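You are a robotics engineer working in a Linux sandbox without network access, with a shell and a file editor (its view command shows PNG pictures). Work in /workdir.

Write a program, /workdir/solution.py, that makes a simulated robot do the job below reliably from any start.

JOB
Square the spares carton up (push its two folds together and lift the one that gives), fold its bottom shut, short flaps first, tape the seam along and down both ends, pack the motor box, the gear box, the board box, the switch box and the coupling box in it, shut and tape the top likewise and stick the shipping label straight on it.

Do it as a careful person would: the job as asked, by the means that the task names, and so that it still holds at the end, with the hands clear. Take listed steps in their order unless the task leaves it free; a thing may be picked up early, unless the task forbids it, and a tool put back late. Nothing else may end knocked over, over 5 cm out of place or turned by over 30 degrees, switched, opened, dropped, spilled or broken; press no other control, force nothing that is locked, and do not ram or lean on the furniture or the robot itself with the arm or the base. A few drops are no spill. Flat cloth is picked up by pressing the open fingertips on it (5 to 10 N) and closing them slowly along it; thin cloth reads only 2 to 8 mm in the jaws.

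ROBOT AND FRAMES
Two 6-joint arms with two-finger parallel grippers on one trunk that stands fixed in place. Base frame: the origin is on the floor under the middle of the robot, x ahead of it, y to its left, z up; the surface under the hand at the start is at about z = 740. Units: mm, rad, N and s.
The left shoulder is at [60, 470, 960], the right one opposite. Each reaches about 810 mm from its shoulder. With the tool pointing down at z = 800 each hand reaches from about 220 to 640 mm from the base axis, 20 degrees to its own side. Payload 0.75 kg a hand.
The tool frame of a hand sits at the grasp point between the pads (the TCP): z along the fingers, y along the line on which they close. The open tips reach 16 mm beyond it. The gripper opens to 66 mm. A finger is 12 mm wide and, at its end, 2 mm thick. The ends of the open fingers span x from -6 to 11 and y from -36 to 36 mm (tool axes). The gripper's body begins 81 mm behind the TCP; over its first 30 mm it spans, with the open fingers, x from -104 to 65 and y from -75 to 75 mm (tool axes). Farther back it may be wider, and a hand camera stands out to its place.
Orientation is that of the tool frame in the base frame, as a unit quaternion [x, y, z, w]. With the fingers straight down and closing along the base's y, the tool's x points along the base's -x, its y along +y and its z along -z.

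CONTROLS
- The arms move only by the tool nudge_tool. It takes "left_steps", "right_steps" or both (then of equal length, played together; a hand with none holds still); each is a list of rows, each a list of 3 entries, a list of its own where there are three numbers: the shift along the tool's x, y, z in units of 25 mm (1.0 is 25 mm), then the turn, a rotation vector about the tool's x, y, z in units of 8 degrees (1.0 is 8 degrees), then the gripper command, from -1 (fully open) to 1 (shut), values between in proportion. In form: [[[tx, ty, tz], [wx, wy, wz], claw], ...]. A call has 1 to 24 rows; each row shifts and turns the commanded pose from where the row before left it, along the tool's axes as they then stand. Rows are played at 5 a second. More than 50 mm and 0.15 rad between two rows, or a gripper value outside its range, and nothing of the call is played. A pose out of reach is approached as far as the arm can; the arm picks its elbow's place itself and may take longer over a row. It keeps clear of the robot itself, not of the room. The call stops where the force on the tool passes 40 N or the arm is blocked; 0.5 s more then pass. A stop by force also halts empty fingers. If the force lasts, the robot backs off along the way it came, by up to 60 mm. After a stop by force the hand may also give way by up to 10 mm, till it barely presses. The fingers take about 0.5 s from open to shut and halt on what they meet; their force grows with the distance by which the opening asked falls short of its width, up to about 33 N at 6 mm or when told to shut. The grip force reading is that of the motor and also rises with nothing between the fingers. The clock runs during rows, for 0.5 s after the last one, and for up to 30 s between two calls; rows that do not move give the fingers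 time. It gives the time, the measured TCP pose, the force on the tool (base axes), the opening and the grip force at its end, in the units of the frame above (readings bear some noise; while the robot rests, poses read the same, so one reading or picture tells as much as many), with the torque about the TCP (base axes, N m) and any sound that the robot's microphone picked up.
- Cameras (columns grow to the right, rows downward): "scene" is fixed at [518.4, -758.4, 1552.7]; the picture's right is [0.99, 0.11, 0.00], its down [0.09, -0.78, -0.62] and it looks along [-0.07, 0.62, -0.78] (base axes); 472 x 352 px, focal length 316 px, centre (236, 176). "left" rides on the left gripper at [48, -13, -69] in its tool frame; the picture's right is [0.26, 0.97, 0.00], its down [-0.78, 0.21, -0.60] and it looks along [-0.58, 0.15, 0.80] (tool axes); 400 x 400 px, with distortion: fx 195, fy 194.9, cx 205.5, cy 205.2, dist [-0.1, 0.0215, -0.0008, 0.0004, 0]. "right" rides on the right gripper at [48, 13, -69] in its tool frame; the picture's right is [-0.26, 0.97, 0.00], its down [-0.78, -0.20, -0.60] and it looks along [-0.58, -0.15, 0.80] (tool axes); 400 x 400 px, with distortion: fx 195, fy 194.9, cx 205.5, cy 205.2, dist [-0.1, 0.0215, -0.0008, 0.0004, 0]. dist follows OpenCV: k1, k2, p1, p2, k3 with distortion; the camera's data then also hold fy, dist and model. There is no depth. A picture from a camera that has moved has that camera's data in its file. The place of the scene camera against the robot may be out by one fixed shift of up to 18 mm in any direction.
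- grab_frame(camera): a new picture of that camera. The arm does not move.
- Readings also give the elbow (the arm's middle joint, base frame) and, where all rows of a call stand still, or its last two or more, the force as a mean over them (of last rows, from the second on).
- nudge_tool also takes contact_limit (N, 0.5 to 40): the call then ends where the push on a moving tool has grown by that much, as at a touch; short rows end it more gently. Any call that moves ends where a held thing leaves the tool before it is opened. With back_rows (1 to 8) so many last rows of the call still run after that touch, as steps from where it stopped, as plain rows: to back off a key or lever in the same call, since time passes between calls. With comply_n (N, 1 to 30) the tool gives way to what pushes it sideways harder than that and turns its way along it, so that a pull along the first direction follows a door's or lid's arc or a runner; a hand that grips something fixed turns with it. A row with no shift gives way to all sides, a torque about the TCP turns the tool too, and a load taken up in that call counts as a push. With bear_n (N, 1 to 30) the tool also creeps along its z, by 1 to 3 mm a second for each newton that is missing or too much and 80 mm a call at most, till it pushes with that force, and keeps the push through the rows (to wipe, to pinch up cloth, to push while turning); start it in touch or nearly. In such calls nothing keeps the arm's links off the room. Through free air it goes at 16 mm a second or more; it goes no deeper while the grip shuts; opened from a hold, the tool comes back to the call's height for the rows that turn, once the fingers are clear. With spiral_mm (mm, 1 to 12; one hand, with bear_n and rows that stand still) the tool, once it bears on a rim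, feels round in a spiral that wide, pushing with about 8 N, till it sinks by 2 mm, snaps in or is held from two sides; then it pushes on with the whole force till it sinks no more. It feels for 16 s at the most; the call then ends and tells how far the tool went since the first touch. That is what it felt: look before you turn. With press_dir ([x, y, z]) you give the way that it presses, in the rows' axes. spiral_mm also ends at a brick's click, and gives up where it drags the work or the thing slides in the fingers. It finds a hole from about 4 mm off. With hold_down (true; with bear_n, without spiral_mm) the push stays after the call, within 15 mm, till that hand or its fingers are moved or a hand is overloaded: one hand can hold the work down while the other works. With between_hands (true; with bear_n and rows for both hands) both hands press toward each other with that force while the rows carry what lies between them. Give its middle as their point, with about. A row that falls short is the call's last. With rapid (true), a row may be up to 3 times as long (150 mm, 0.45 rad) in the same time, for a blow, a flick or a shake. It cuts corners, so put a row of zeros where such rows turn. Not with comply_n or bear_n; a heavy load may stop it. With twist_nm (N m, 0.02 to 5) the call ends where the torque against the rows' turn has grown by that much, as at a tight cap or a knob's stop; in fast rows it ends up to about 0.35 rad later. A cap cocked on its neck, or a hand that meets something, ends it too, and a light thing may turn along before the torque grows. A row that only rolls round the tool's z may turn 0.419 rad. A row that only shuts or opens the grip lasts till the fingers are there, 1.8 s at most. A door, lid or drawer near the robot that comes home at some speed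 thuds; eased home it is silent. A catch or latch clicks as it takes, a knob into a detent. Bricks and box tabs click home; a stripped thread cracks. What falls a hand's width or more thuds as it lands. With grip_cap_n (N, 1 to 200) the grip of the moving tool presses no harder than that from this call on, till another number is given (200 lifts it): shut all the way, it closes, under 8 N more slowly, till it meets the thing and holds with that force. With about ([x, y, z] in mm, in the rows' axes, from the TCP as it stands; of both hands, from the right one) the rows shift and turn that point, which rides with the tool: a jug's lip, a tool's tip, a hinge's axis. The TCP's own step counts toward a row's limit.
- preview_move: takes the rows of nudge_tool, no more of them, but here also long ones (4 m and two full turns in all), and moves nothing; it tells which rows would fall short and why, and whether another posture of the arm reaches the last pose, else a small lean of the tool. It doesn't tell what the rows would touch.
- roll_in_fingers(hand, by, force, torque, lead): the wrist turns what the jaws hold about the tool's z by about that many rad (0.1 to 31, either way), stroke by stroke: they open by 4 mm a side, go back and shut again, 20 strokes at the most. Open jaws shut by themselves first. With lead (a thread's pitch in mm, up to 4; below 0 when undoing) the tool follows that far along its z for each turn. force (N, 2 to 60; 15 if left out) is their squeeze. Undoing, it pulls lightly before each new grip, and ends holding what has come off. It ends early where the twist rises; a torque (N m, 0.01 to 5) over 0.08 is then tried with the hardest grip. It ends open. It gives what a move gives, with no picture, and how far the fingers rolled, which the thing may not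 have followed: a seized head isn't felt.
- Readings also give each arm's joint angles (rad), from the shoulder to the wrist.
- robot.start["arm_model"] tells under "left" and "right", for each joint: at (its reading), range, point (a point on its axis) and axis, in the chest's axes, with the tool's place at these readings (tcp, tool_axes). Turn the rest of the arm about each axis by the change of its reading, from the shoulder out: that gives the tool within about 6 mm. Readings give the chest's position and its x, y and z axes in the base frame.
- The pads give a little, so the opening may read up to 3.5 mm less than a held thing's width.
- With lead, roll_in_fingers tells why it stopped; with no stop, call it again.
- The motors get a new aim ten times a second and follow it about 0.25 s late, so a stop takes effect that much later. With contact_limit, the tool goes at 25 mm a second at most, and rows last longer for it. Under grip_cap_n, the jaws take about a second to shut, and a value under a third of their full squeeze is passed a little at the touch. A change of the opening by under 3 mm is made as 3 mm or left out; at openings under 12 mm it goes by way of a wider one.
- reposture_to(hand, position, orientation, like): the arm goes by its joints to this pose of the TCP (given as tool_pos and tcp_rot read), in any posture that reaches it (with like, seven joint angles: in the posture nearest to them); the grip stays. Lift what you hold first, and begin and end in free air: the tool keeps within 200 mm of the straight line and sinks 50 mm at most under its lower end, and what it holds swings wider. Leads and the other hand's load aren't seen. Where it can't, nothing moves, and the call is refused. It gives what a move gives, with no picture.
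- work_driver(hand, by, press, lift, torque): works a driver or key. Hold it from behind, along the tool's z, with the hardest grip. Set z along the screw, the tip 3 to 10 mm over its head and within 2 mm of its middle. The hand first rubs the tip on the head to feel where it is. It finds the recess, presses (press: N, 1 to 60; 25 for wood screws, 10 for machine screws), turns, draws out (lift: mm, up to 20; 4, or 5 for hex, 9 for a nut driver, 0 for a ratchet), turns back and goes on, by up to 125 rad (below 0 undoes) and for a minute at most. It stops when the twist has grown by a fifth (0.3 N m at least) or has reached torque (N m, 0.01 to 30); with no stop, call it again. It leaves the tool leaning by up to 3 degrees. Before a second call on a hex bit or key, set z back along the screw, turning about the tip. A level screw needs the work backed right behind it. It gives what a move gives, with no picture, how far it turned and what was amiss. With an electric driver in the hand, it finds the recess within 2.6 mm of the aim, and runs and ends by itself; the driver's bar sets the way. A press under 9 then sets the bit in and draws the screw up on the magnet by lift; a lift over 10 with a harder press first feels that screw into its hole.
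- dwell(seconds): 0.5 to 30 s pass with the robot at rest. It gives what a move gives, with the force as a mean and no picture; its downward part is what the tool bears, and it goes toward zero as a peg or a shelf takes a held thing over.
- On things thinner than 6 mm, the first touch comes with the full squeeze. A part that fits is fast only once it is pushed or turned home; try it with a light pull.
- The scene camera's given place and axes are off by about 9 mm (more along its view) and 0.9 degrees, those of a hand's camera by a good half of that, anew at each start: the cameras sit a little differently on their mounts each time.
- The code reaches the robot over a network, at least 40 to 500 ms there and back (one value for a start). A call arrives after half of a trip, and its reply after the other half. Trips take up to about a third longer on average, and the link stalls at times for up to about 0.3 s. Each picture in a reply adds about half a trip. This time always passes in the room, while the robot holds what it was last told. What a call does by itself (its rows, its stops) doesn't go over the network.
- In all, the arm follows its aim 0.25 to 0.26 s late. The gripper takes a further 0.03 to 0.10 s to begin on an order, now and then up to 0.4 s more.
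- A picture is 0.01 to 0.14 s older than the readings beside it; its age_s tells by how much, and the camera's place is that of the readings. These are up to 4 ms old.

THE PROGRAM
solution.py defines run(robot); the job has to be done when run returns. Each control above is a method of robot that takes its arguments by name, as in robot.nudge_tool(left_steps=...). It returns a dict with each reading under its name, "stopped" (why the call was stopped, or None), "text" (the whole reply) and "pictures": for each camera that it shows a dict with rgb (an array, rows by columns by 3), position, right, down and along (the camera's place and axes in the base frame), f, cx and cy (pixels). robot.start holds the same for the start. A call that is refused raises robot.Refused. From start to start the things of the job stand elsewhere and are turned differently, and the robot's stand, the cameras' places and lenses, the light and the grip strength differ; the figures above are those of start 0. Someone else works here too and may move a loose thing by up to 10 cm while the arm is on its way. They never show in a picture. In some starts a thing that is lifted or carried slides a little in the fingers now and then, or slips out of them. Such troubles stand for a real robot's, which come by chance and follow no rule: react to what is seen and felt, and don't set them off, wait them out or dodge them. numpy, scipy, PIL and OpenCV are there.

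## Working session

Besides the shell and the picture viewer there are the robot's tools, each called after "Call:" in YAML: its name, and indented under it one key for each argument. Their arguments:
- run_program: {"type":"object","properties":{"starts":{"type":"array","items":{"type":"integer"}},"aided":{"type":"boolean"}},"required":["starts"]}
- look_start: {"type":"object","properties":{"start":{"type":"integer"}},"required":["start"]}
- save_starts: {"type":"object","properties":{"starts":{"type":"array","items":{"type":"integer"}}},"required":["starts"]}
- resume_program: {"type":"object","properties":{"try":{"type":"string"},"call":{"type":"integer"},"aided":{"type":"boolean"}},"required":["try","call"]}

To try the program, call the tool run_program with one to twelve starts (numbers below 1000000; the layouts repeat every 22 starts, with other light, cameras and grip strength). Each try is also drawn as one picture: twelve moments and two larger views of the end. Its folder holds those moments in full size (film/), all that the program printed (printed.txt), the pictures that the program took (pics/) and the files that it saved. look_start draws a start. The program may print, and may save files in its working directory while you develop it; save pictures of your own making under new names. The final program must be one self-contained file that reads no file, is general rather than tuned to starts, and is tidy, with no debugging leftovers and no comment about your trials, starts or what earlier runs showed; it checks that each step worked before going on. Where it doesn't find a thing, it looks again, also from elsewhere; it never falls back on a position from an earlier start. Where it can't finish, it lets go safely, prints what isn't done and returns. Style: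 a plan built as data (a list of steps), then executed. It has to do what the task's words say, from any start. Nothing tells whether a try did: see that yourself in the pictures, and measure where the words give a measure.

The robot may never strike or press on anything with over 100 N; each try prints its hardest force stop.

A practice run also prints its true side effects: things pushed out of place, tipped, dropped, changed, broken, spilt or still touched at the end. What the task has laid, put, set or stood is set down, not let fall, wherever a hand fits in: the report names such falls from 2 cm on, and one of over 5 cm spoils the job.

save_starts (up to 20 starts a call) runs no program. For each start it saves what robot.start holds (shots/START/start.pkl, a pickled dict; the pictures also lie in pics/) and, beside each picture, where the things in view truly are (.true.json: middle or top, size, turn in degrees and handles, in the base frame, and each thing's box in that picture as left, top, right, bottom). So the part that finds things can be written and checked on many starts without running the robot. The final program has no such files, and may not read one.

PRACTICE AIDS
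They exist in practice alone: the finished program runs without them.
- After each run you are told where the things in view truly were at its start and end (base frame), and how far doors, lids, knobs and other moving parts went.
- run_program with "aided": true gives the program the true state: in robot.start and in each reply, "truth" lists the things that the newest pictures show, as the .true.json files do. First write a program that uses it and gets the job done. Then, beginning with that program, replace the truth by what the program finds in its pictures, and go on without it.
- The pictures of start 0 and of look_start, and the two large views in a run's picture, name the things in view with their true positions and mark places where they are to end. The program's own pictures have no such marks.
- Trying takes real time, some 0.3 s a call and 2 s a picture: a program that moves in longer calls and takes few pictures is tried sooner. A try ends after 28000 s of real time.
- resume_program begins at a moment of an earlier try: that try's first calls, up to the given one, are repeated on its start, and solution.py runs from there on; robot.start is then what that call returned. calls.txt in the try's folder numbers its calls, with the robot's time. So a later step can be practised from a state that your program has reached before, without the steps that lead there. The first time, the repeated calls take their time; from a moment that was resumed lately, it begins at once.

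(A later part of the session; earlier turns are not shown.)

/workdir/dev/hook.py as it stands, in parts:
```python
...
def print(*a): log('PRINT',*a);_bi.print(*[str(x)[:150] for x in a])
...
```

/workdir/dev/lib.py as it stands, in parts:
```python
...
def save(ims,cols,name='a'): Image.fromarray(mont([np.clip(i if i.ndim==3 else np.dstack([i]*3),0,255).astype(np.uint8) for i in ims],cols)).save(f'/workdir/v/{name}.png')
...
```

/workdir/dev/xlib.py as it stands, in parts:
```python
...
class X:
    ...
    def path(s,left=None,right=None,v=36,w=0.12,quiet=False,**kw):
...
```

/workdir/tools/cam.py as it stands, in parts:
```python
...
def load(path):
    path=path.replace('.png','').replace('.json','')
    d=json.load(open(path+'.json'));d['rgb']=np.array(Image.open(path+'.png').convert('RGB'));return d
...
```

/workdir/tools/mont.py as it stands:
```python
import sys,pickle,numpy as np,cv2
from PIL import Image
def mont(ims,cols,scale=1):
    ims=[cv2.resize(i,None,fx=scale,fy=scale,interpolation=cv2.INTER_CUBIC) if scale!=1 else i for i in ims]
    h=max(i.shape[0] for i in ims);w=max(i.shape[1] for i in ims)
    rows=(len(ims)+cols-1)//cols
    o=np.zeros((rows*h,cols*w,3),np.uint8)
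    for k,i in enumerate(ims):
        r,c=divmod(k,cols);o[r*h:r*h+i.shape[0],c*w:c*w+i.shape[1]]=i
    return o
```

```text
truly, parts that move: spares carton left bottom flap turns from 90 (shut) to 0 (open) degrees: 0 at the start, -1.7 to 98.9 on the way, 59.8 at the end; spares carton front bottom flap turns from 90 (shut) to 0 (open) degrees: 0 at the start, -8.9 to 0.2 on the way, -6.5 at the end; spares carton left wall turns from 90 (shut) to 0 (open) degrees: 2 at the start, 2 to 130.8 on the way, 87.7 at the end; spares carton back bottom flap turns from 90 (shut) to 0 (open) degrees: 0 at the start, -9.9 to 50.3 on the way, 5.1 at the end; spares carton back wall turns from 90 (shut) to 0 (open) degrees: 178 at the start, 49.1 to 178 on the way, 92.3 at the end; spares carton left top flap turns from 90 (shut) to 0 (open) degrees: 0 at the start, -0.7 to 0.4 on the way, -0.7 at the end; spares carton front top flap turns from 90 (shut) to 0 (open) degrees: 0 at the start, -0.8 to 4.8 on the way, 0.1 at the end; spares carton back top flap turns from 90 (shut) to 0 (open) degrees: 0 at the start, -3.4 to 11.7 on the way, 8 at the end
trouble in "fold the bottom shut": stopped in row 4 (left hand): the force on the tool passed its limit at 47 N (the readings are from after the stop); the commanded pose is now the measured one
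not done: fold the bottom shut; take the tape gun; tape the bottom; put the tape gun back; check the tape on the bottom; choose a site for packing; turn the carton over; spread the long flaps; pack the motor box; pack the gear box; pack the board box; pack the switch box; pack the coupling box; fold the top shut; tape the top; check the tape on the top; lay the label on; press the label down

start 83: the program ran to its end; ended at 1319 s after 727 calls; force stops 0; side effects: none; picture: runs/117_start83/film.png
truly, at the start (base frame, mm): spares carton middle [452.0, -308.0, 742.0], turned -72.0 degrees; motor box middle [441.0, 12.0, 763.0], turned -39.0 degrees; spares carton inside top [410.0, -321.0, 828.0], turned -72.0 degrees; gear box middle [382.0, 175.0, 756.0], turned -74.0 degrees; board box middle [436.0, -109.0, 751.0], turned 10.0 degrees; switch box middle [555.0, 86.0, 753.0], turned -87.0 degrees; coupling box middle [481.0, 112.0, 755.0], turned -129.0 degrees; shipping label middle [647.0, -68.0, 815.0], turned -80.0 degrees; spares carton back bottom flap middle [415.0, -498.0, 752.0], turned to 0.0 degrees (shut 90.0, open 0.0); spares carton back wall middle [504.0, -469.0, 752.0], turned to 178.0 degrees (shut 90.0, open 0.0); spares carton front bottom flap middle [363.0, -336.0, 742.0], turned to 0.0 degrees (shut 90.0, open 0.0); spares carton right bottom flap middle [429.0, -530.0, 745.0], turned to -0.0 degrees (shut 90.0, open 0.0); spares carton left bottom flap middle [356.0, -302.0, 749.0], turned to 0.0 degrees (shut 90.0, open 0.0); spares carton left wall middle [441.0, -274.0, 749.0], turned to 2.0 degrees (shut 90.0, open 0.0); spares carton back top flap middle [593.0, -440.0, 752.0], turned to 0.0 degrees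 (shut 90.0, open 0.0); spares carton front top flap middle [541.0, -279.0, 742.0], turned to 0.0 degrees (shut 90.0, open 0.0)
truly, at the end (base frame, mm): spares carton middle [526.0, -157.0, 792.0], turned -56.0 degrees; shipping label middle [485.0, -166.0, 845.0], turned 33.0 degrees; spares carton back top flap middle [418.0, -230.0, 843.0], turned to 89.7 degrees (shut 90.0, open 0.0); spares carton right top flap middle [498.0, -270.0, 839.0], turned to 89.9 degrees (shut 90.0, open 0.0); spares carton back wall middle [382.0, -254.0, 792.0], turned to 90.0 degrees (shut 90.0, open 0.0); spares carton right wall middle [522.0, -306.0, 792.0], turned to 90.0 degrees (shut 90.0, open 0.0); spares carton front top flap middle [490.0, -181.0, 843.0], turned to 90.2 degrees (shut 90.0, open 0.0); spares carton left top flap middle [410.0, -140.0, 839.0], turned to 89.9 degrees (shut 90.0, open 0.0)
truly, parts that move: spares carton back bottom flap turns from 90 (shut) to 0 (open) degrees: 0 at the start, -8.4 to 90.3 on the way, 90 at the end; spares carton back wall turns from 90 (shut) to 0 (open) degrees: 178 at the start, 48.6 to 178 on the way, 90 at the end; spares carton front bottom flap turns from 90 (shut) to 0 (open) degrees: 0 at the start, -8.1 to 90.3 on the way, 90 at the end; spares carton right bottom flap turns from 90 (shut) to 0 (open) degrees: -0 at the start, -1.2 to 115.6 on the way, 89.7 at the end; spares carton left bottom flap turns from 90 (shut) to 0 (open) degrees: 0 at the start, -4.5 to 101.6 on the way, 89.7 at the end; spares carton left wall turns from 90 (shut) to 0 (open) degrees: 2 at the start, 2 to 95 on the way, 90 at the end; spares carton back top flap turns from 90 (shut) to 0 (open) degrees: 0 at the start, -7.1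 to 90.3 on the way, 89.7 at the end; spares carton front top flap turns from 90 (shut) to 0 (open) degrees: 0 at the start, -7.8 to 90.3 on the way, 90.2 at the end
trouble in "clear the boxes off the work place": the fingers did not get round the switch box
done

start 84: the program ran to its end; ended at 637 s after 350 calls; force stops 0; side effects: none; picture: runs/117_start84/film.png
truly, at the start (base frame, mm): spares carton middle [447.0, -268.0, 742.0], turned -82.0 degrees; motor box middle [359.0, -68.0, 763.0], turned 150.0 degrees; spares carton inside top [403.0, -274.0, 828.0], turned -82.0 degrees; gear box middle [386.0, 90.0, 756.0], turned 23.0 degrees; board box middle [590.0, -50.0, 751.0], turned 86.0 degrees; switch box middle [661.0, -188.0, 753.0], turned 53.0 degrees; coupling box middle [491.0, 114.0, 755.0], turned 95.0 degrees; shipping label middle [596.0, 127.0, 815.0], turned -90.0 degrees; spares carton back wall middle [471.0, -436.0, 752.0], turned to 178.0 degrees (shut 90.0, open 0.0); spares carton back bottom flap middle [378.0, -449.0, 752.0], turned to 0.0 degrees (shut 90.0, open 0.0); spares carton back top flap middle [564.0, -423.0, 752.0], turned to 0.0 degrees (shut 90.0, open 0.0); spares carton front bottom flap middle [354.0, -281.0, 742.0], turned to 0.0 degrees (shut 90.0, open 0.0); spares carton left wall middle [442.0, -233.0, 749.0], turned to 2.0 degrees (shut 90.0, open 0.0); spares carton left bottom flap middle [353.0, -245.0, 749.0], turned to 0.0 degrees (shut 90.0, open 0.0); spares carton front top flap middle [540.0, -255.0, 742.0], turned to 0.0 degrees (shut 90.0, open 0.0); spares carton left top flap middle [532.0, -221.0, 749.0], turned to 0.0 degrees (shut 90.0, open 0.0)
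truly, at the end (base frame, mm): spares carton middle [376.0, -233.0, 876.0], turned -48.0 degrees; motor box middle [368.0, -866.0, 763.0], turned 127.0 degrees; spares carton inside top [440.0, -175.0, 921.0], turned -48.0 degrees; gear box middle [458.0, -839.0, 756.0], turned 47.0 degrees; board box middle [564.0, -837.0, 751.0], turned -37.0 degrees; coupling box middle [454.0, -944.0, 755.0], turned 130.0 degrees; shipping label middle [596.0, 127.0, 815.0], turned -90.0 degrees; spares carton front bottom flap middle [408.0, -204.0, 927.0], turned to 90.1 degrees (shut 90.0, open 0.0); spares carton right bottom flap middle [497.0, -234.0, 923.0], turned to 89.9 degrees (shut 90.0, open 0.0); spares carton right wall middle [525.0, -267.0, 876.0], turned to 87.7 degrees (shut 90.0, open 0.0); spares carton back bottom flap middle [477.0, -150.0, 927.0], turned to 90.2 degrees (shut 90.0, open 0.0); spares carton left bottom flap middle [389.0, -120.0, 923.0], turned to 89.9 degrees (shut 90.0, open 0.0); spares carton front top flap middle [376.0, -233.0, 783.0], turned to -0.2 degrees (shut 90.0, open 0.0); spares carton right top flap middle [525.0, -267.0, 787.0], turned to -0.0 degrees (shut 90.0, open 0.0); spares carton back wall middle [509.0, -121.0, 876.0], turned to 92.3 degrees (shut 90.0, open 0.0); spares carton left wall middle [361.0, -87.0, 876.0], turned to 87.7 degrees (shut 90.0, open 0.0)
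truly, parts that move: spares carton back wall turns from 90 (shut) to 0 (open) degrees: 178 at the start, 49.5 to 178 on the way, 92.3 at the end; spares carton back bottom flap turns from 90 (shut) to 0 (open) degrees: 0 at the start, -8.9 to 90.3 on the way, 90.2 at the end; spares carton back top flap turns from 90 (shut) to 0 (open) degrees: 0 at the start, -1.3 to 2.5 on the way, 0.4 at the end; spares carton front bottom flap turns from 90 (shut) to 0 (open) degrees: 0 at the start, -7.9 to 90.3 on the way, 90.1 at the end; spares carton left wall turns from 90 (shut) to 0 (open) degrees: 2 at the start, 2 to 130.5 on the way, 87.7 at the end; spares carton left bottom flap turns from 90 (shut) to 0 (open) degrees: 0 at the start, -1 to 95.1 on the way, 89.9 at the end; spares carton front top flap turns from 90 (shut) to 0 (open) degrees: 0 at the start, -3.6 to 1.7 on the way, -0.2 at the end; spares carton left top flap turns from 90 (shut) to 0 (open) degrees: 0 at the start, -1.3 to 0 on the way, -1 at the end
trouble in "clear the boxes off the work place": stopped in row 5 (right hand): the held thing left the tool; the commanded pose is now the measured one
trouble in "put the tape gun back": stopped in row 9 (right hand): the held thing left the tool; the commanded pose is now the measured one
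trouble in "put the tape gun back": out of the right arm's reach
trouble in "put the tape gun back": out of the right arm's reach
not done: put the tape gun back; check the tape on the bottom; choose a site for packing; turn the carton over; spread the long flaps; pack the motor box; pack the gear box; pack the board box; pack the switch box; pack the coupling box; fold the top shut; take the tape gun; tape the top; check the tape on the top; lay the label on; press the label down

start 85: the program ran to its end; ended at 1572 s after 886 calls; force stops 0; side effects: none; picture: runs/117_start85/film.png
truly, at the start (base frame, mm): spares carton middle [345.0, -237.0, 742.0], turned -78.0 degrees; motor box middle [358.0, -41.0, 763.0], turned -172.0 degrees; spares carton inside top [301.0, -246.0, 828.0], turned -78.0 degrees; gear box middle [357.0, 41.0, 756.0], turned 163.0 degrees; board box middle [602.0, -54.0, 751.0], turned -10.0 degrees; switch box middle [373.0, 163.0, 753.0], turned 165.0 degrees; coupling box middle [475.0, 55.0, 755.0], turned 8.0 degrees; shipping label middle [590.0, 89.0, 815.0], turned -74.0 degrees; spares carton left wall middle [338.0, -202.0, 749.0], turned to 2.0 degrees (shut 90.0, open 0.0); spares carton left bottom flap middle [250.0, -221.0, 749.0], turned to 0.0 degrees (shut 90.0, open 0.0); spares carton front bottom flap middle [253.0, -256.0, 742.0], turned to 0.0 degrees (shut 90.0, open 0.0); spares carton left top flap middle [426.0, -183.0, 749.0], turned to 0.0 degrees (shut 90.0, open 0.0); spares carton front top flap middle [437.0, -217.0, 742.0], turned to 0.0 degrees (shut 90.0, open 0.0); spares carton back wall middle [380.0, -403.0, 752.0], turned to 178.0 degrees (shut 90.0, open 0.0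); spares carton back bottom flap middle [289.0, -422.0, 752.0], turned to 0.0 degrees (shut 90.0, open 0.0); spares carton back top flap middle [472.0, -383.0, 752.0], turned to 0.0 degrees (shut 90.0, open 0.0)
truly, at the end (base frame, mm): spares carton middle [522.0, -156.0, 792.0], turned -53.0 degrees; shipping label middle [590.0, 89.0, 815.0], turned -74.0 degrees
truly, parts that move: spares carton left wall turns from 90 (shut) to 0 (open) degrees: 2 at the start, 2 to 93.8 on the way, 87.8 at the end; spares carton left bottom flap turns from 90 (shut) to 0 (open) degrees: 0 at the start, -2.2 to 98.8 on the way, 89.7 at the end; spares carton front bottom flap turns from 90 (shut) to 0 (open) degrees: 0 at the start, -9.5 to 90.3 on the way, 90 at the end; spares carton left top flap turns from 90 (shut) to 0 (open) degrees: 0 at the start, -0.8 to 90.1 on the way, 90.1 at the end; spares carton front top flap turns from 90 (shut) to 0 (open) degrees: 0 at the start, -8 to 90.3 on the way, 90 at the end; spares carton back wall turns from 90 (shut) to 0 (open) degrees: 178 at the start, 50.1 to 178 on the way, 92.2 at the end; spares carton back bottom flap turns from 90 (shut) to 0 (open) degrees: 0 at the start, -9.9 to 90.3 on the way, 90 at the end; spares carton back top flap turns from 90 (shut) to 0 (open) degrees: 0 at the start, -8.6 to 90.3 on the way, 90.3 at the end
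trouble in "clear the boxes off the work place": the gear box has been moved
trouble in "clear the boxes off the work place": the gear box has been moved
trouble in "check the tape on the bottom": a second strip of tape was needed
trouble in "check the tape on the top": the tape does not stick
trouble in "lay the label on": no hand can take the label to the carton
trouble in "lay the label on": no hand can take the label to the carton
trouble in "lay the label on": no hand can take the label to the carton
the tape gun could not be put back: the tape gun is gone from the fingers
not done: lay the label on; press the label down

start 86: the program ran to its end; ended at 1348 s after 767 calls; force stops 1, the hardest at 40 N; side effects: none; picture: runs/117_start86/film.png
truly, at the start (base frame, mm): motor box middle [513.0, 111.0, 763.0], turned 101.0 degrees; spares carton inside top [339.0, -253.0, 828.0], turned -78.0 degrees; gear box middle [384.0, 185.0, 756.0], turned 132.0 degrees; board box middle [400.0, -26.0, 751.0], turned 163.0 degrees; switch box middle [509.0, -17.0, 753.0], turned 74.0 degrees; coupling box middle [586.0, -76.0, 755.0], turned -75.0 degrees; shipping label middle [646.0, 80.0, 815.0], turned -104.0 degrees; spares carton left wall middle [375.0, -209.0, 749.0], turned to 2.0 degrees (shut 90.0, open 0.0); spares carton left bottom flap middle [288.0, -228.0, 749.0], turned to 0.0 degrees (shut 90.0, open 0.0); spares carton front bottom flap middle [291.0, -263.0, 742.0], turned to 0.0 degrees (shut 90.0, open 0.0); spares carton back wall middle [419.0, -409.0, 752.0], turned to 178.0 degrees (shut 90.0, open 0.0); spares carton back bottom flap middle [327.0, -429.0, 752.0], turned to 0.0 degrees (shut 90.0, open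 0.0); spares carton left top flap middle [463.0, -190.0, 749.0], turned to 0.0 degrees (shut 90.0, open 0.0); spares carton front top flap middle [475.0, -223.0, 742.0], turned to 0.0 degrees (shut 90.0, open 0.0); spares carton back top flap middle [511.0, -389.0, 752.0], turned to 0.0 degrees (shut 90.0, open 0.0)
truly, at the end (base frame, mm): spares carton middle [536.0, -164.0, 792.0], turned -56.0 degrees; shipping label middle [487.0, -170.0, 845.0], turned -145.0 degrees; spares carton back top flap middle [431.0, -242.0, 843.0], turned to 89.6 degrees (shut 90.0, open 0.0); spares carton right top flap middle [509.0, -281.0, 839.0], turned to 89.9 degrees (shut 90.0, open 0.0); spares carton back wall middle [396.0, -267.0, 792.0], turned to 92.2 degrees (shut 90.0, open 0.0); spares carton right wall middle [534.0, -316.0, 792.0], turned to 87.8 degrees (shut 90.0, open 0.0); spares carton front top flap middle [500.0, -188.0, 843.0], turned to 90.2 degrees (shut 90.0, open 0.0); spares carton left top flap middle [423.0, -149.0, 839.0], turned to 89.9 degrees (shut 90.0, open 0.0); red tape gun middle [468.0, -646.0, 769.0], turned 10.0 degrees
truly, parts that move: spares carton left wall turns from 90 (shut) to 0 (open) degrees: 2 at the start, 2 to 131.7 on the way, 87.8 at the end; spares carton left bottom flap turns from 90 (shut) to 0 (open) degrees: 0 at the start, -2.1 to 105.8 on the way, 89.8 at the end; spares carton front bottom flap turns from 90 (shut) to 0 (open) degrees: 0 at the start, -7.8 to 90.3 on the way, 90 at the end; spares carton back wall turns from 90 (shut) to 0 (open) degrees: 178 at the start, 48.3 to 178 on the way, 92.2 at the end; spares carton back bottom flap turns from 90 (shut) to 0 (open) degrees: 0 at the start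, -8.7 to 90.7 on the way, 90 at the end; spares carton left top flap turns from 90 (shut) to 0 (open) degrees: 0 at the start, -0.8 to 96.1 on the way, 89.9 at the end; spares carton front top flap turns from 90 (shut) to 0 (open) degrees: 0 at the start, -8.5 to 90.3 on the way, 90.2 at the end; spares carton back top flap turns from 90 (shut) to 0 (open) degrees: 0 at the start, -7.1 to 90.3 on the way, 89.6 at the end
trouble in "put the tape gun back": stopped in row 10 (right hand): the held thing left the tool; the commanded pose is now the measured one
done

start 87: the program ran to its end; ended at 1149 s after 634 calls; force stops 0; side effects: none; picture: runs/117_start87/film.png
truly, at the start (base frame, mm): motor box middle [305.0, -135.0, 763.0], turned -134.0 degrees; spares carton inside top [478.0, -319.0, 828.0], turned -109.0 degrees; gear box middle [332.0, 9.0, 756.0], turned -134.0 degrees; board box middle [401.0, -93.0, 751.0], turned -84.0 degrees; switch box middle [521.0, -59.0, 753.0], turned 125.0 degrees; coupling box middle [456.0, 71.0, 755.0], turned -150.0 degrees; shipping label middle [637.0, -69.0, 815.0], turned -73.0 degrees; spares carton back bottom flap middle [376.0, -464.0, 752.0], turned to 0.0 degrees (shut 90.0, open 0.0); spares carton back wall middle [465.0, -495.0, 752.0], turned to 178.0 degrees (shut 90.0, open 0.0); spares carton front bottom flap middle [431.0, -303.0, 742.0], turned to 0.0 degrees (shut 90.0, open 0.0); spares carton back top flap middle [554.0, -525.0, 752.0], turned to 0.0 degrees (shut 90.0, open 0.0); spares carton left bottom flap middle [446.0, -272.0, 749.0], turned to 0.0 degrees (shut 90.0, open 0.0); spares carton left wall middle [531.0, -301.0, 749.0], turned to 2.0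 degrees (shut 90.0, open 0.0); spares carton front top flap middle [609.0, -364.0, 742.0], turned to 0.0 degrees (shut 90.0, open 0.0); spares carton left top flap middle [617.0, -330.0, 749.0], turned to 0.0 degrees (shut 90.0, open 0.0); label feeder middle [661.0, -61.0, 777.0], turned -73.0 degrees
truly, at the end (base frame, mm): spares carton middle [530.0, -161.0, 792.0], turned -55.0 degrees; board box middle [496.0, -249.0, 758.0], turned 125.0 degrees; shipping label middle [637.0, -69.0, 815.0], turned -73.0 degrees; spares carton back top flap middle [427.0, -241.0, 843.0], turned to 90.1 degrees (shut 90.0, open 0.0); spares carton right top flap middle [505.0, -278.0, 839.0], turned to 89.8 degrees (shut 90.0, open 0.0); spares carton back wall middle [392.0, -266.0, 792.0], turned to 92.2 degrees (shut 90.0, open 0.0); spares carton right wall middle [532.0, -313.0, 792.0], turned to 87.8 degrees (shut 90.0, open 0.0); spares carton front top flap middle [495.0, -186.0, 843.0], turned to 90.1 degrees (shut 90.0, open 0.0); spares carton left top flap middle [417.0, -148.0, 839.0], turned to 89.8 degrees (shut 90.0, open 0.0); spares carton back bottom flap middle [427.0, -241.0, 742.0], turned to 90.0 degrees (shut 90.0, open 0.0)
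truly, parts that move: spares carton back bottom flap turns from 90 (shut) to 0 (open) degrees: 0 at the start, -8.2 to 90.3 on the way, 90 at the end; spares carton back wall turns from 90 (shut) to 0 (open) degrees: 178 at the start, 50.2 to 178 on the way, 92.2 at the end; spares carton front bottom flap turns from 90 (shut) to 0 (open) degrees: 0 at the start, -7.6 to 90.3 on the way, 90 at the end; spares carton back top flap turns from 90 (shut) to 0 (open) degrees: 0 at the start, -7.3 to 90.3 on the way, 90.1 at the end; spares carton left bottom flap turns from 90 (shut) to 0 (open) degrees: 0 at the start, 0 to 101.3 on the way, 89.7 at the end; spares carton left wall turns from 90 (shut) to 0 (open) degrees: 2 at the start, 2 to 129.8 on the way, 87.8 at the end; spares carton front top flap turns from 90 (shut) to 0 (open) degrees: 0 at the start, -8.8 to 90.3 on the way, 90.1 at the end; spares carton left top flap turns from 90 (shut) to 0 (open) degrees: 0 at the start, -1.4 to 96.5 on the way, 89.8 at the end
trouble in "clear the boxes off the work place": the switch box was not where it had been
trouble in "tape the top": the right arm cannot follow its way
not done: tape the top; put the tape gun back; check the tape on the top; lay the label on; press the label down

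start 88: the program ran to its end; ended at 1354 s after 741 calls; force stops 0; side effects: none; picture: runs/117_start88/film.png
truly, at the start (base frame, mm): spares carton middle [420.0, -255.0, 742.0], turned -71.0 degrees; motor box middle [376.0, -40.0, 763.0], turned -94.0 degrees; spares carton inside top [378.0, -270.0, 828.0], turned -71.0 degrees; gear box middle [441.0, 101.0, 756.0], turned 21.0 degrees; board box middle [501.0, -26.0, 751.0], turned -78.0 degrees; switch box middle [379.0, 195.0, 753.0], turned 48.0 degrees; coupling box middle [593.0, -157.0, 755.0], turned 106.0 degrees; shipping label middle [557.0, 162.0, 815.0], turned -75.0 degrees; spares carton left wall middle [408.0, -222.0, 749.0], turned to 2.0 degrees (shut 90.0, open 0.0); spares carton left bottom flap middle [323.0, -251.0, 749.0], turned to 0.0 degrees (shut 90.0, open 0.0); spares carton front bottom flap middle [331.0, -286.0, 742.0], turned to 0.0 degrees (shut 90.0, open 0.0); spares carton left top flap middle [493.0, -192.0, 749.0], turned to 0.0 degrees (shut 90.0, open 0.0); spares carton front top flap middle [508.0, -224.0, 742.0], turned to 0.0 degrees (shut 90.0, open 0.0); spares carton back wall middle [476.0, -415.0, 752.0], turned to 178.0 degrees (shut 90.0, open 0.0); spares carton back bottom flap middle [387.0, -446.0, 752.0], turned to 0.0 degrees (shut 90.0, open 0.0); spares carton back top flap middle [565.0, -384.0, 752.0], turned to 0.0 degrees (shut 90.0, open 0.0)
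truly, at the end (base frame, mm): spares carton middle [530.0, -155.0, 792.0], turned -56.0 degrees; shipping label middle [417.0, -227.0, 845.0], turned -145.0 degrees; spares carton back top flap middle [425.0, -232.0, 843.0], turned to 90.0 degrees (shut 90.0, open 0.0); spares carton right top flap middle [501.0, -272.0, 839.0], turned to 89.8 degrees (shut 90.0, open 0.0); spares carton back wall middle [389.0, -256.0, 792.0], turned to 92.2 degrees (shut 90.0, open 0.0); spares carton right wall middle [526.0, -307.0, 792.0], turned to 87.8 degrees (shut 90.0, open 0.0); spares carton front top flap middle [494.0, -178.0, 843.0], turned to 89.9 degrees (shut 90.0, open 0.0); spares carton left top flap middle [417.0, -139.0, 839.0], turned to 89.7 degrees (shut 90.0, open 0.0); red tape gun middle [514.0, -640.0, 769.0], turned 18.0 degrees
truly, parts that move: spares carton left wall turns from 90 (shut) to 0 (open) degrees: 2 at the start, 2 to 129.7 on the way, 87.8 at the end; spares carton left bottom flap turns from 90 (shut) to 0 (open) degrees: 0 at the start, -1.5 to 96.1 on the way, 89.7 at the end; spares carton front bottom flap turns from 90 (shut) to 0 (open) degrees: 0 at the start, -7.3 to 90.3 on the way, 90 at the end; spares carton left top flap turns from 90 (shut) to 0 (open) degrees: 0 at the start, -0.3 to 90.6 on the way, 89.7 at the end; spares carton front top flap turns from 90 (shut) to 0 (open) degrees: 0 at the start, -8 to 90.3 on the way, 89.9 at the end; spares carton back wall turns from 90 (shut) to 0 (open) degrees: 178 at the start, 50.3 to 178 on the way, 92.2 at the end; spares carton back bottom flap turns from 90 (shut) to 0 (open) degrees: 0 at the start, -8 to 90.3 on the way, 90 at the end; spares carton back top flap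 turns from 90 (shut) to 0 (open) degrees: 0 at the start, -7.1 to 90.3 on the way, 90 at the end
trouble in "clear the boxes off the work place": stopped in row 8 (right hand): the held thing left the tool; the commanded pose is now the measured one
trouble in "clear the boxes off the work place": the fingers did not close on the switch box
trouble in "clear the boxes off the work place": the switch box has been moved
trouble in "clear the boxes off the work place": the switch box was not where it had been
done

start 89: the program ran to its end; ended at 1486 s after 720 calls; force stops 0; side effects: none; picture: runs/117_start89/film.png
truly, at the start (base frame, mm): motor box middle [375.0, 85.0, 763.0], turned -87.0 degrees; spares carton inside top [445.0, -125.0, 828.0], turned -90.0 degrees; gear box middle [424.0, 287.0, 756.0], turned 179.0 degrees; board box middle [484.0, 161.0, 751.0], turned 162.0 degrees; switch box middle [553.0, 245.0, 753.0], turned -156.0 degrees; coupling box middle [508.0, 78.0, 755.0], turned 30.0 degrees; shipping label middle [645.0, 175.0, 815.0], turned -90.0 degrees; spares carton left bottom flap middle [400.0, -90.0, 749.0], turned to 0.0 degrees (shut 90.0, open 0.0); spares carton front bottom flap middle [396.0, -125.0, 742.0], turned to 0.0 degrees (shut 90.0, open 0.0); spares carton back bottom flap middle [396.0, -295.0, 752.0], turned to 0.0 degrees (shut 90.0, open 0.0); spares carton left wall middle [490.0, -90.0, 749.0], turned to 2.0 degrees (shut 90.0, open 0.0); label feeder middle [671.0, 175.0, 777.0], turned -90.0 degrees; spares carton back wall middle [490.0, -295.0, 752.0], turned to 178.0 degrees (shut 90.0, open 0.0); spares carton left top flap middle [580.0, -90.0, 749.0], turned to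 0.0 degrees (shut 90.0, open 0.0)
truly, at the end (base frame, mm): spares carton middle [520.0, -169.0, 792.0], turned -58.0 degrees; shipping label middle [480.0, -190.0, 845.0], turned -148.0 degrees; red tape gun middle [522.0, -542.0, 769.0], turned 13.0 degrees
truly, parts that move: spares carton left bottom flap turns from 90 (shut) to 0 (open) degrees: 0 at the start, -1.6 to 101.4 on the way, 89.7 at the end; spares carton front bottom flap turns from 90 (shut) to 0 (open) degrees: 0 at the start, -8 to 90.3 on the way, 90 at the end; spares carton back bottom flap turns from 90 (shut) to 0 (open) degrees: 0 at the start, -9 to 90.3 on the way, 90 at the end; spares carton left wall turns from 90 (shut) to 0 (open) degrees: 2 at the start, 2 to 130.6 on the way, 87.8 at the end; spares carton back wall turns from 90 (shut) to 0 (open) degrees: 178 at the start, 49.4 to 178 on the way, 92.2 at the end; spares carton left top flap turns from 90 (shut) to 0 (open) degrees: 0 at the start, -1.2 to 96.1 on the way, 89.9 at the end; spares carton front top flap turns from 90 (shut) to 0 (open) degrees: 0 at the start, -8.1 to 90.3 on the way, 90.2 at the end; spares carton back top flap turns from 90 (shut) to 0 (open) degrees: 0 at the start, -7.6 to 90.3 on the way, 89.6 at the end
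trouble in "clear the boxes off the work place": the switch box was not where it had been
done

start 90: the program ran to its end; ended at 993 s after 543 calls; force stops 0; side effects: none; picture: runs/117_start90/film.png
truly, at the start (base frame, mm): spares carton middle [418.0, -255.0, 742.0], turned -84.0 degrees; motor box middle [485.0, -36.0, 763.0], turned -76.0 degrees; spares carton inside top [374.0, -259.0, 828.0], turned -84.0 degrees; gear box middle [635.0, -163.0, 756.0], turned -6.0 degrees; board box middle [395.0, 72.0, 751.0], turned 154.0 degrees; switch box middle [413.0, 210.0, 753.0], turned -140.0 degrees; coupling box middle [579.0, -52.0, 755.0], turned -180.0 degrees; shipping label middle [656.0, 139.0, 815.0], turned -99.0 degrees; spares carton back bottom flap middle [342.0, -433.0, 752.0], turned to 0.0 degrees (shut 90.0, open 0.0); spares carton back wall middle [435.0, -424.0, 752.0], turned to 178.0 degrees (shut 90.0, open 0.0); spares carton front bottom flap middle [325.0, -264.0, 742.0], turned to 0.0 degrees (shut 90.0, open 0.0); spares carton left bottom flap middle [325.0, -229.0, 749.0], turned to 0.0 degrees (shut 90.0, open 0.0); spares carton left wall middle [415.0, -220.0, 749.0], turned to 2.0 degrees (shut 90.0, open 0.0); spares carton back top flap middle [528.0, -415.0, 752.0], turned to 0.0 degrees (shut 90.0, open 0.0); spares carton front top flap middle [511.0, -246.0, 742.0], turned to 0.0 degrees (shut 90.0, open 0.0); spares carton left top flap middle [504.0, -211.0, 749.0], turned to 0.0 degrees (shut 90.0, open 0.0)
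truly, at the end (base frame, mm): spares carton middle [513.0, -165.0, 792.0], turned -58.0 degrees; motor box middle [416.0, -175.0, 770.0], turned -58.0 degrees; gear box middle [415.0, -176.0, 809.0], turned -56.0 degrees; board box middle [468.0, -250.0, 758.0], turned 121.0 degrees; switch box middle [465.0, -252.0, 782.0], turned 121.0 degrees; coupling box middle [465.0, -254.0, 810.0], turned -57.0 degrees; shipping label middle [656.0, 139.0, 815.0], turned -99.0 degrees; spares carton back top flap middle [366.0, -264.0, 886.0], turned to -5.5 degrees (shut 90.0, open 0.0); spares carton right top flap middle [485.0, -286.0, 862.0], turned to 58.4 degrees (shut 90.0, open 0.0); spares carton back wall middle [369.0, -262.0, 792.0], turned to 92.3 degrees (shut 90.0, open 0.0); spares carton right wall middle [505.0, -317.0, 792.0], turned to 87.7 degrees (shut 90.0, open 0.0); spares carton front top flap middle [517.0, -163.0, 886.0], turned to -5.3 degrees (shut 90.0, open 0.0); spares carton left top flap middle [377.0, -110.0, 882.0], turned to -0.5 degrees (shut 90.0, open 0.0); spares carton right bottom flap middle [481.0, -281.0, 745.0], turned to 89.7 degrees (shut 90.0, open 0.0); spares carton back bottom flap middle [406.0, -239.0, 742.0], turned to 90.0 degrees (shut 90.0, open 0.0); red tape gun middle [521.0, -644.0, 769.0], turned 16.0 degrees
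truly, parts that move: spares carton back bottom flap turns from 90 (shut) to 0 (open) degrees: 0 at the start, -8.3 to 90.3 on the way, 90 at the end; spares carton back wall turns from 90 (shut) to 0 (open) degrees: 178 at the start, 49.6 to 178 on the way, 92.3 at the end; spares carton front bottom flap turns from 90 (shut) to 0 (open) degrees: 0 at the start, -6.9 to 90.3 on the way, 90 at the end; spares carton left bottom flap turns from 90 (shut) to 0 (open) degrees: 0 at the start, -4.2 to 101 on the way, 89.7 at the end; spares carton left wall turns from 90 (shut) to 0 (open) degrees: 2 at the start, 2 to 130.4 on the way, 87.7 at the end; spares carton back top flap turns from 90 (shut) to 0 (open) degrees: 0 at the start, -6.6 to 3.7 on the way, -5.5 at the end; spares carton front top flap turns from 90 (shut) to 0 (open) degrees: 0 at the start, -8.2 to 2.1 on the way, -5.3 at the end; spares carton left top flap turns from 90 (shut) to 0 (open) degrees: 0 at the start, -1.4 to 1.4 on the way, -0.5 at the end
trouble in "fold the top shut": the carton does not show where or as it should be
not done: fold the top shut; take the tape gun; tape the top; put the tape gun back; check the tape on the top; lay the label on; press the label down

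start 91: the program ran to its end; ended at 1275 s after 732 calls; force stops 0; side effects: none; picture: runs/117_start91/film.png
truly, at the start (base frame, mm): motor box middle [378.0, -41.0, 763.0], turned -119.0 degrees; spares carton inside top [414.0, -255.0, 828.0], turned -96.0 degrees; gear box middle [375.0, 94.0, 756.0], turned 6.0 degrees; board box middle [620.0, -61.0, 751.0], turned -107.0 degrees; switch box middle [518.0, 181.0, 753.0], turned 150.0 degrees; coupling box middle [470.0, 93.0, 755.0], turned -40.0 degrees; shipping label middle [636.0, 68.0, 815.0], turned -91.0 degrees; spares carton back wall middle [441.0, -429.0, 752.0], turned to 178.0 degrees (shut 90.0, open 0.0); spares carton back bottom flap middle [348.0, -419.0, 752.0], turned to 0.0 degrees (shut 90.0, open 0.0); spares carton front bottom flap middle [365.0, -250.0, 742.0], turned to 0.0 degrees (shut 90.0, open 0.0); spares carton left wall middle [462.0, -225.0, 749.0], turned to 2.0 degrees (shut 90.0, open 0.0); spares carton left bottom flap middle [373.0, -215.0, 749.0], turned to 0.0 degrees (shut 90.0, open 0.0); spares carton back top flap middle [534.0, -438.0, 752.0], turned to 0.0 degrees (shut 90.0, open 0.0); spares carton front top flap middle [552.0, -269.0, 742.0], turned to 0.0 degrees (shut 90.0, open 0.0); spares carton left top flap middle [552.0, -234.0, 749.0], turned to 0.0 degrees (shut 90.0, open 0.0); red tape gun middle [474.0, -646.0, 769.0], turned 10.0 degrees
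truly, at the end (base frame, mm): spares carton middle [511.0, -165.0, 792.0], turned -58.0 degrees; shipping label middle [455.0, -148.0, 845.0], turned -146.0 degrees; spares carton right top flap middle [479.0, -281.0, 839.0], turned to 89.9 degrees (shut 90.0, open 0.0); spares carton back top flap middle [404.0, -239.0, 843.0], turned to 89.7 degrees (shut 90.0, open 0.0); spares carton back wall middle [367.0, -262.0, 792.0], turned to 92.3 degrees (shut 90.0, open 0.0); spares carton right wall middle [503.0, -317.0, 792.0], turned to 87.7 degrees (shut 90.0, open 0.0); spares carton front top flap middle [475.0, -188.0, 843.0], turned to 90.1 degrees (shut 90.0, open 0.0); spares carton left top flap middle [399.0, -146.0, 839.0], turned to 89.9 degrees (shut 90.0, open 0.0); red tape gun middle [467.0, -650.0, 769.0], turned 11.0 degrees
truly, parts that move: spares carton back wall turns from 90 (shut) to 0 (open) degrees: 178 at the start, 49.8 to 178 on the way, 92.3 at the end; spares carton back bottom flap turns from 90 (shut) to 0 (open) degrees: 0 at the start, -9.6 to 90.5 on the way, 90 at the end; spares carton front bottom flap turns from 90 (shut) to 0 (open) degrees: 0 at the start, -8 to 90.3 on the way, 90 at the end; spares carton left wall turns from 90 (shut) to 0 (open) degrees: 2 at the start, 2 to 130.2 on the way, 87.7 at the end; spares carton left bottom flap turns from 90 (shut) to 0 (open) degrees: 0 at the start, -2.2 to 100.5 on the way, 89.8 at the end; spares carton back top flap turns from 90 (shut) to 0 (open) degrees: 0 at the start, -8 to 90.3 on the way, 89.7 at the end; spares carton front top flap turns from 90 (shut) to 0 (open) degrees: 0 at the start, -8.4 to 90.3 on the way, 90.1 at the end; spares carton left top flap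 turns from 90 (shut) to 0 (open) degrees: 0 at the start, -1.1 to 95.5 on the way, 89.9 at the end
trouble in "clear the boxes off the work place": the switch box has been moved
done
```

```bash
cd /workdir; ls runs/117_start81 runs/117_start81/pics | head -20 | tr '\n' ' '; echo; tail -32 runs/117_start81/calls.txt | cut -c1-260; ls runs/117_start81/pics | tail -8; python -c "
import json,glob;d=json.load(open(sorted(glob.glob('runs/117_start81/pics/*.json'))[-1]));print({k:(v if k!='read' else list(v)) for k,v in d.items()})"
```

```text
runs/117_start81: calls.txt film film.png pics printed.txt solution.py  runs/117_start81/pics: 000_left.json 000_left.png 000_right.json 000_right.png 000_scene.json 000_scene.png 006_scene.json 006_scene.png 008_left.json 008_left.png 011_left.json 
351 612.0 s nudge_tool
352 613.2 s nudge_tool
353 614.6 s nudge_tool
354 615.7 s nudge_tool
355 616.5 s nudge_tool
356 621.7 s nudge_tool
357 622.5 s nudge_tool
358 624.9 s nudge_tool
359 626.1 s nudge_tool
360 627.0 s nudge_tool
361 627.1 s grab_frame
362 627.5 s grab_frame
363 627.7 s grab_frame
364 627.8 s grab_frame
365 632.7 s nudge_tool
366 632.8 s grab_frame
367 635.5 s nudge_tool
368 636.7 s nudge_tool
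369 638.9 s nudge_tool
370 640.9 s nudge_tool
371 640.9 s grab_frame
372 646.7 s nudge_tool
373 649.3 s nudge_tool
374 651.3 s nudge_tool
375 651.4 s grab_frame
376 653.2 s nudge_tool
377 654.2 s nudge_tool
378 656.8 s nudge_tool
379 657.6 s reposture_to
380 661.6 s nudge_tool
381 662.4 s reposture_to
382 664.3 s nudge_tool
405_scene.json
405_scene.png
407_right.json
407_right.png
412_right.json
412_right.png
416_right.json
416_right.png
{'position': [478.3, -364.6, 1131.9], 'right': [-0.4681, 0.8837, 0.0051], 'down': [0.1501, 0.0738, 0.9859], 'along': [0.8709, 0.4623, -0.1672], 'f': 195.0, 'cx': 205.5, 'cy': 205.2, 'fy': 194.9, 'dist': [-0.1, 0.0215, -0.0008, 0.0004, 0], 'model': 'radial', 'age_s': 0.02}
```

```bash
cd /workdir && cat > /tmp/l.py <<'E'
import sys,glob,os,cv2,numpy as np,json
from PIL import Image
sys.path.insert(0,'/workdir/tools')
from mont import mont
ims=[]
for a in sys.argv[2:]:
    s,sel=a.split(':');F=sorted(glob.glob(f'/workdir/runs/117_start{s}/pics/*.png'));F=eval('F['+sel.replace(';',':')+']')
    for f in F:
        im=np.array(Image.open(f).convert('RGB'));im=cv2.resize(im,(320,300) if 'scene' not in f else (400,300))
        if 'scene' in f: im=im[:,40:360].copy()
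        cv2.putText(im,s+' '+os.path.basename(f)[:-4],(3,14),0,.5,(255,255,0),1);ims.append(im)
Image.fromarray(mont(ims,int(sys.argv[1]))).save('/workdir/v/a.png')
E
python /tmp/l.py 5 '81:-5;' '84:-5;' '87:-5;' '90:-5;'; for s in 82 84 87 90; do echo $s; tail -26 runs/117_start$s/calls.txt | awk '{printf "%s:%s%s ",$1,$2,substr($4,1,1)}'; echo; ls runs/117_start$s/pics/*.png | tail -12 | xargs -n1 basename | tr '\n' ' '; echo; done
```

```text
82
255:518.9n 256:520.6n 257:522.2n 258:523.6n 259:525.7n 260:526.1g 261:528.5n 262:533.2n 263:535.2n 264:538.3n 265:541.2n 266:547.4n 267:548.7n 268:554.5n 269:558.3n 270:559.5n 271:561.1n 272:562.9n 273:564.6n 274:565.8n 275:568.5n 276:569.6r 277:573.3n 278:575.8n 279:576.9r 280:580.5n 
218_scene.png 220_right.png 222_right.png 239_scene.png 242_scene.png 249_scene.png 262_scene.png 265_scene.png 273_scene.png 274_scene.png 278_scene.png 296_scene.png 
84
325:590.0n 326:593.8n 327:593.9g 328:595.4n 329:596.4n 330:597.4n 331:598.5n 332:599.9n 333:602.1n 334:603.4n 335:608.9n 336:610.1n 337:611.5n 338:614.8n 339:614.9g 340:620.6n 341:623.4n 342:624.4n 343:625.2r 344:630.4n 345:630.5g 346:633.2n 347:633.3g 348:633.5g 349:636.3n 350:636.4g 
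316_right.png 324_right.png 330_right.png 341_right.png 349_right.png 357_right.png 365_right.png 378_right.png 384_right.png 386_right.png 387_scene.png 389_right.png 
87
609:1103.2n 610:1104.5n 611:1104.6g 612:1106.6n 613:1107.6n 614:1108.6n 615:1109.6n 616:1111.1n 617:1115.5n 618:1116.7n 619:1116.8g 620:1119.1n 621:1122.5n 622:1124.8n 623:1124.9g 624:1131.0n 625:1133.0n 626:1134.3n 627:1135.3n 628:1138.7n 629:1139.7n 630:1140.9n 631:1142.7n 632:1142.8g 633:1148.3n 634:1149.1n 
597_right.png 603_right.png 607_right.png 614_right.png 620_right.png 632_right.png 639_right.png 645_right.png 651_right.png 659_right.png 663_right.png 673_right.png 
90
518:953.5n 519:955.6n 520:955.8g 521:956.4g 522:956.7g 523:957.0g 524:959.2n 525:960.7n 526:961.6n 527:963.3n 528:964.9n 529:965.8n 530:969.5n 531:975.0n 532:976.5n 533:978.4n 534:980.3n 535:980.5g 536:981.0g 537:981.3g 538:981.6g 539:982.4g 540:983.0g 541:987.1n 542:989.6n 543:992.5n 
557_scene.png 559_scene.png 562_scene.png 563_left.png 564_right.png 565_scene.png 577_scene.png 578_left.png 579_right.png 580_scene.png 581_scene.png 582_scene.png 
```

View /workdir/v/a.png

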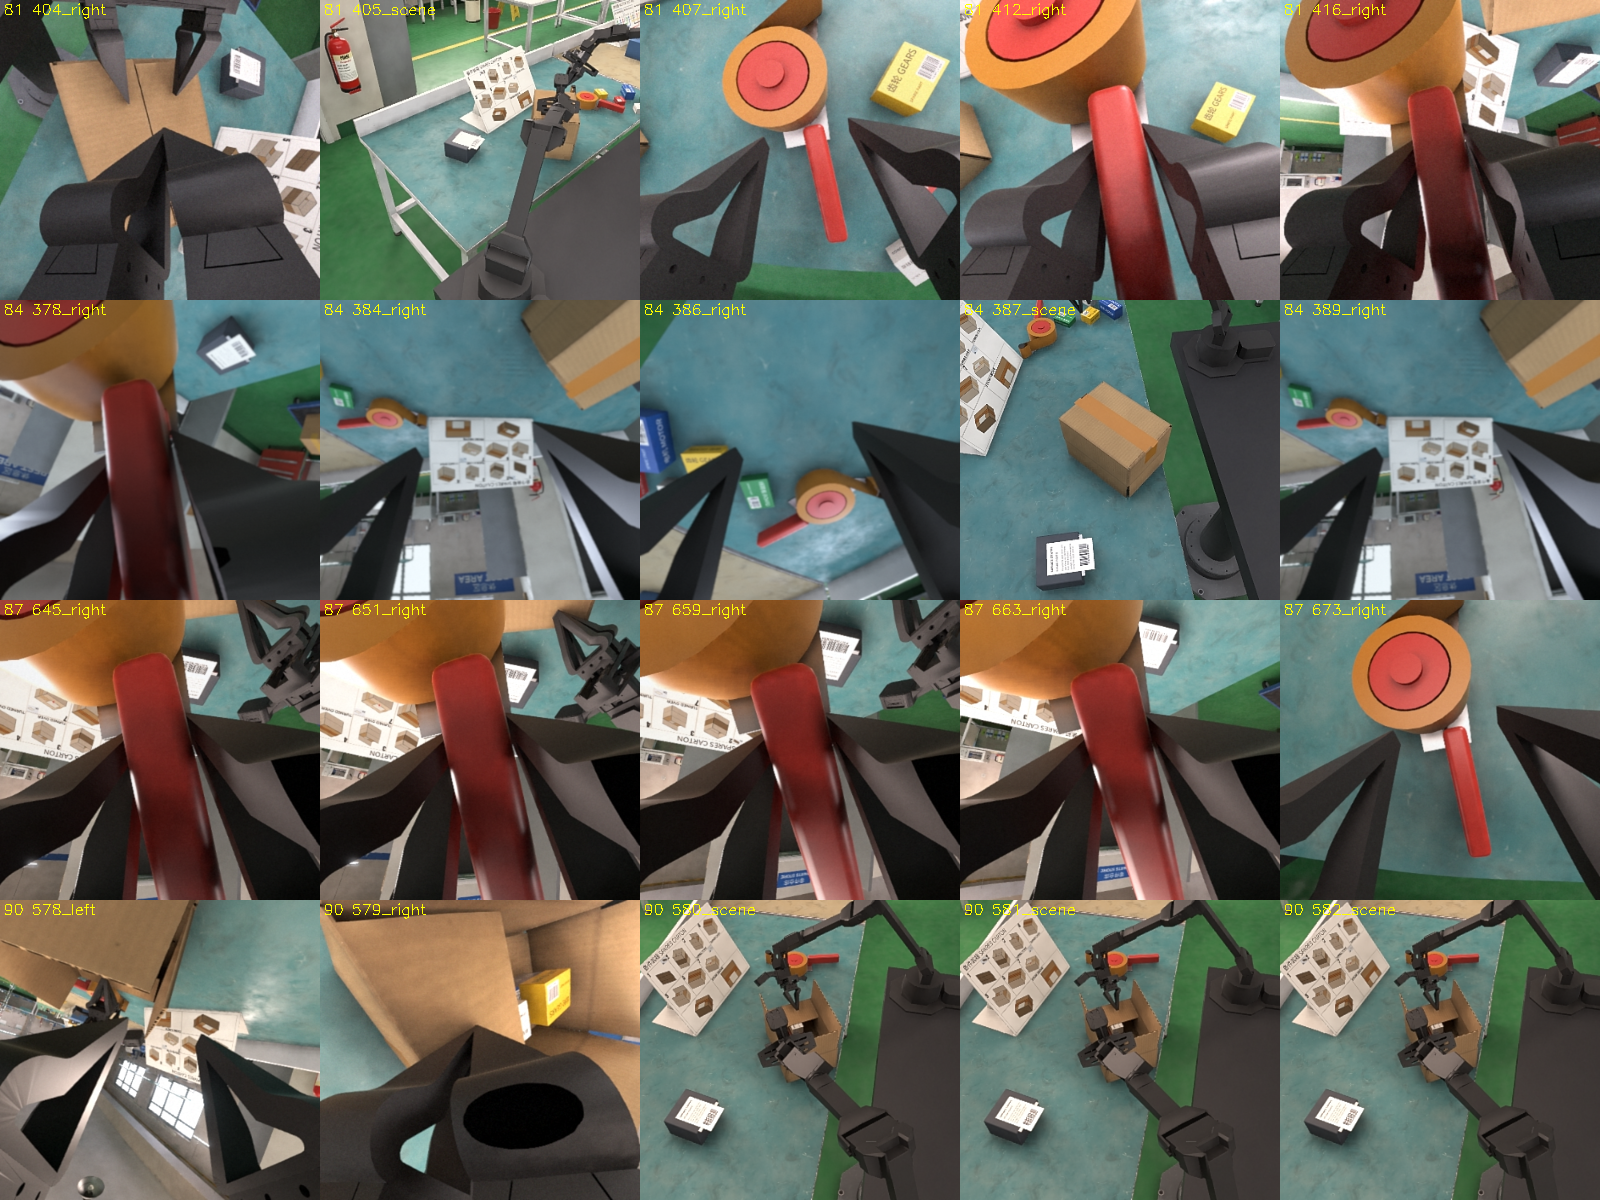

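```bash
cd /workdir && grep -H "STOP.*left the tool" runs/1[01]*_start*/log.txt | grep -v "let_go\|fold_\|pinch\|right_flap" | sed 's/runs.//; s/.log.txt//; s/stopped in//; s/: the held.*//' | cut -c1-130 | tail -22; ls runs/117_start85/pics/*.png | xargs -n1 basename | sed 's/.png//; s/_scene/s/; s/_right/r/; s/_left/l/' | tail -150 | tr '\n' ' '; python - <<'E'
import sys,glob,numpy as np,cv2
from PIL import Image
sys.path.insert(0,'/workdir/tools')
from mont import mont
ims=[np.array(Image.open(sorted(glob.glob(f'/workdir/runs/117_start{s}/film/*.png'))[k]).convert('RGB'))[:,50:590] for s,k in ((81,-1),(84,-1),(85,-1),(82,-1),(82,-3),(82,-4))]
Image.fromarray(mont(ims,3)).save('/workdir/v/a.png')
E
```

```text
102_start11:#51 STOP ['travel:1235', 'enter:1242', 'bring_box:1556']  row 1 (right hand)
103_start11:#54 STOP ['take_box:1564', 'carry_box:1593', 'park_box:1651']  row 5 (right hand)
105_start12:#149 STOP ['travel:1248', 'enter:1255', 'bring_box:1601']  row 6 (right hand)
108_start37:#155 STOP ['take_box:1610', 'carry_box:1639', 'park_boxes:1777']  row 5 (right hand)
109_start28:#285 STOP ['take_gun:2413']  row 7 (right hand)
109_start40:#450 STOP ['take_box:1619', 'carry_box:1648', 'pack_box:2677']  row 5 (right hand)
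110_start42:#157 STOP ['take_box:1633', 'carry_box:1662', 'park_boxes:1800']  row 5 (right hand)
110_start42:#689 STOP ['travel:1286', 'enter:1293', 'lay_gun_down:2534']  row 15 (right hand)
110_start43:#629 STOP ['travel:1286', 'enter:1293', 'lay_gun_down:2534']  row 7 (right hand)
110_start48:#65 STOP ['travel:1286', 'enter:1293', 'bring_box:1644']  row 24 (right hand)
110_start48:#690 STOP ['travel:1286', 'enter:1293', 'lay_gun_down:2534']  row 13 (right hand)
018l 023l 027r 030r 032r 035r 037r 040s 041s 043r 046r 048r 052l 054l 058r 061r 080r 082r 086r 090r 092r 114l 116l 140r 142r 160l 162l 182r 185r 200r 201s 210r 211s 213r 215r 233s 236s 238s 242s 249s 262s 265s 273s 274s 278s 296s 307s 327s 329r 334r 338r 347r 354r 366r 371r 376r 384r 394r 407r 418r 419s 422s 423s 425l 428r 433r 439r 444r 453r 461r 470r 477r 486r 497r 508r 511s 512s 514l 517r 519s 529s 541s 542s 545s 553s 555r 557r 570r 571s 582r 584r 595r 596s 606r 608r 618r 619s 631r 633r 645r 646s 659r 661r 673r 674s 684s 688s 700s 709s 729s 731r 737r 741r 750r 758r 766r 775r 784r 791r 799r 806r 818r 827r 828s 831s 832s 834l 837r 842r 848r 852r 861r 869r 878r 886r 894r 901r 911s 912s 914l 917r 919s 921l 922s 924s 926l 927s 929s 931l 932s 
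```

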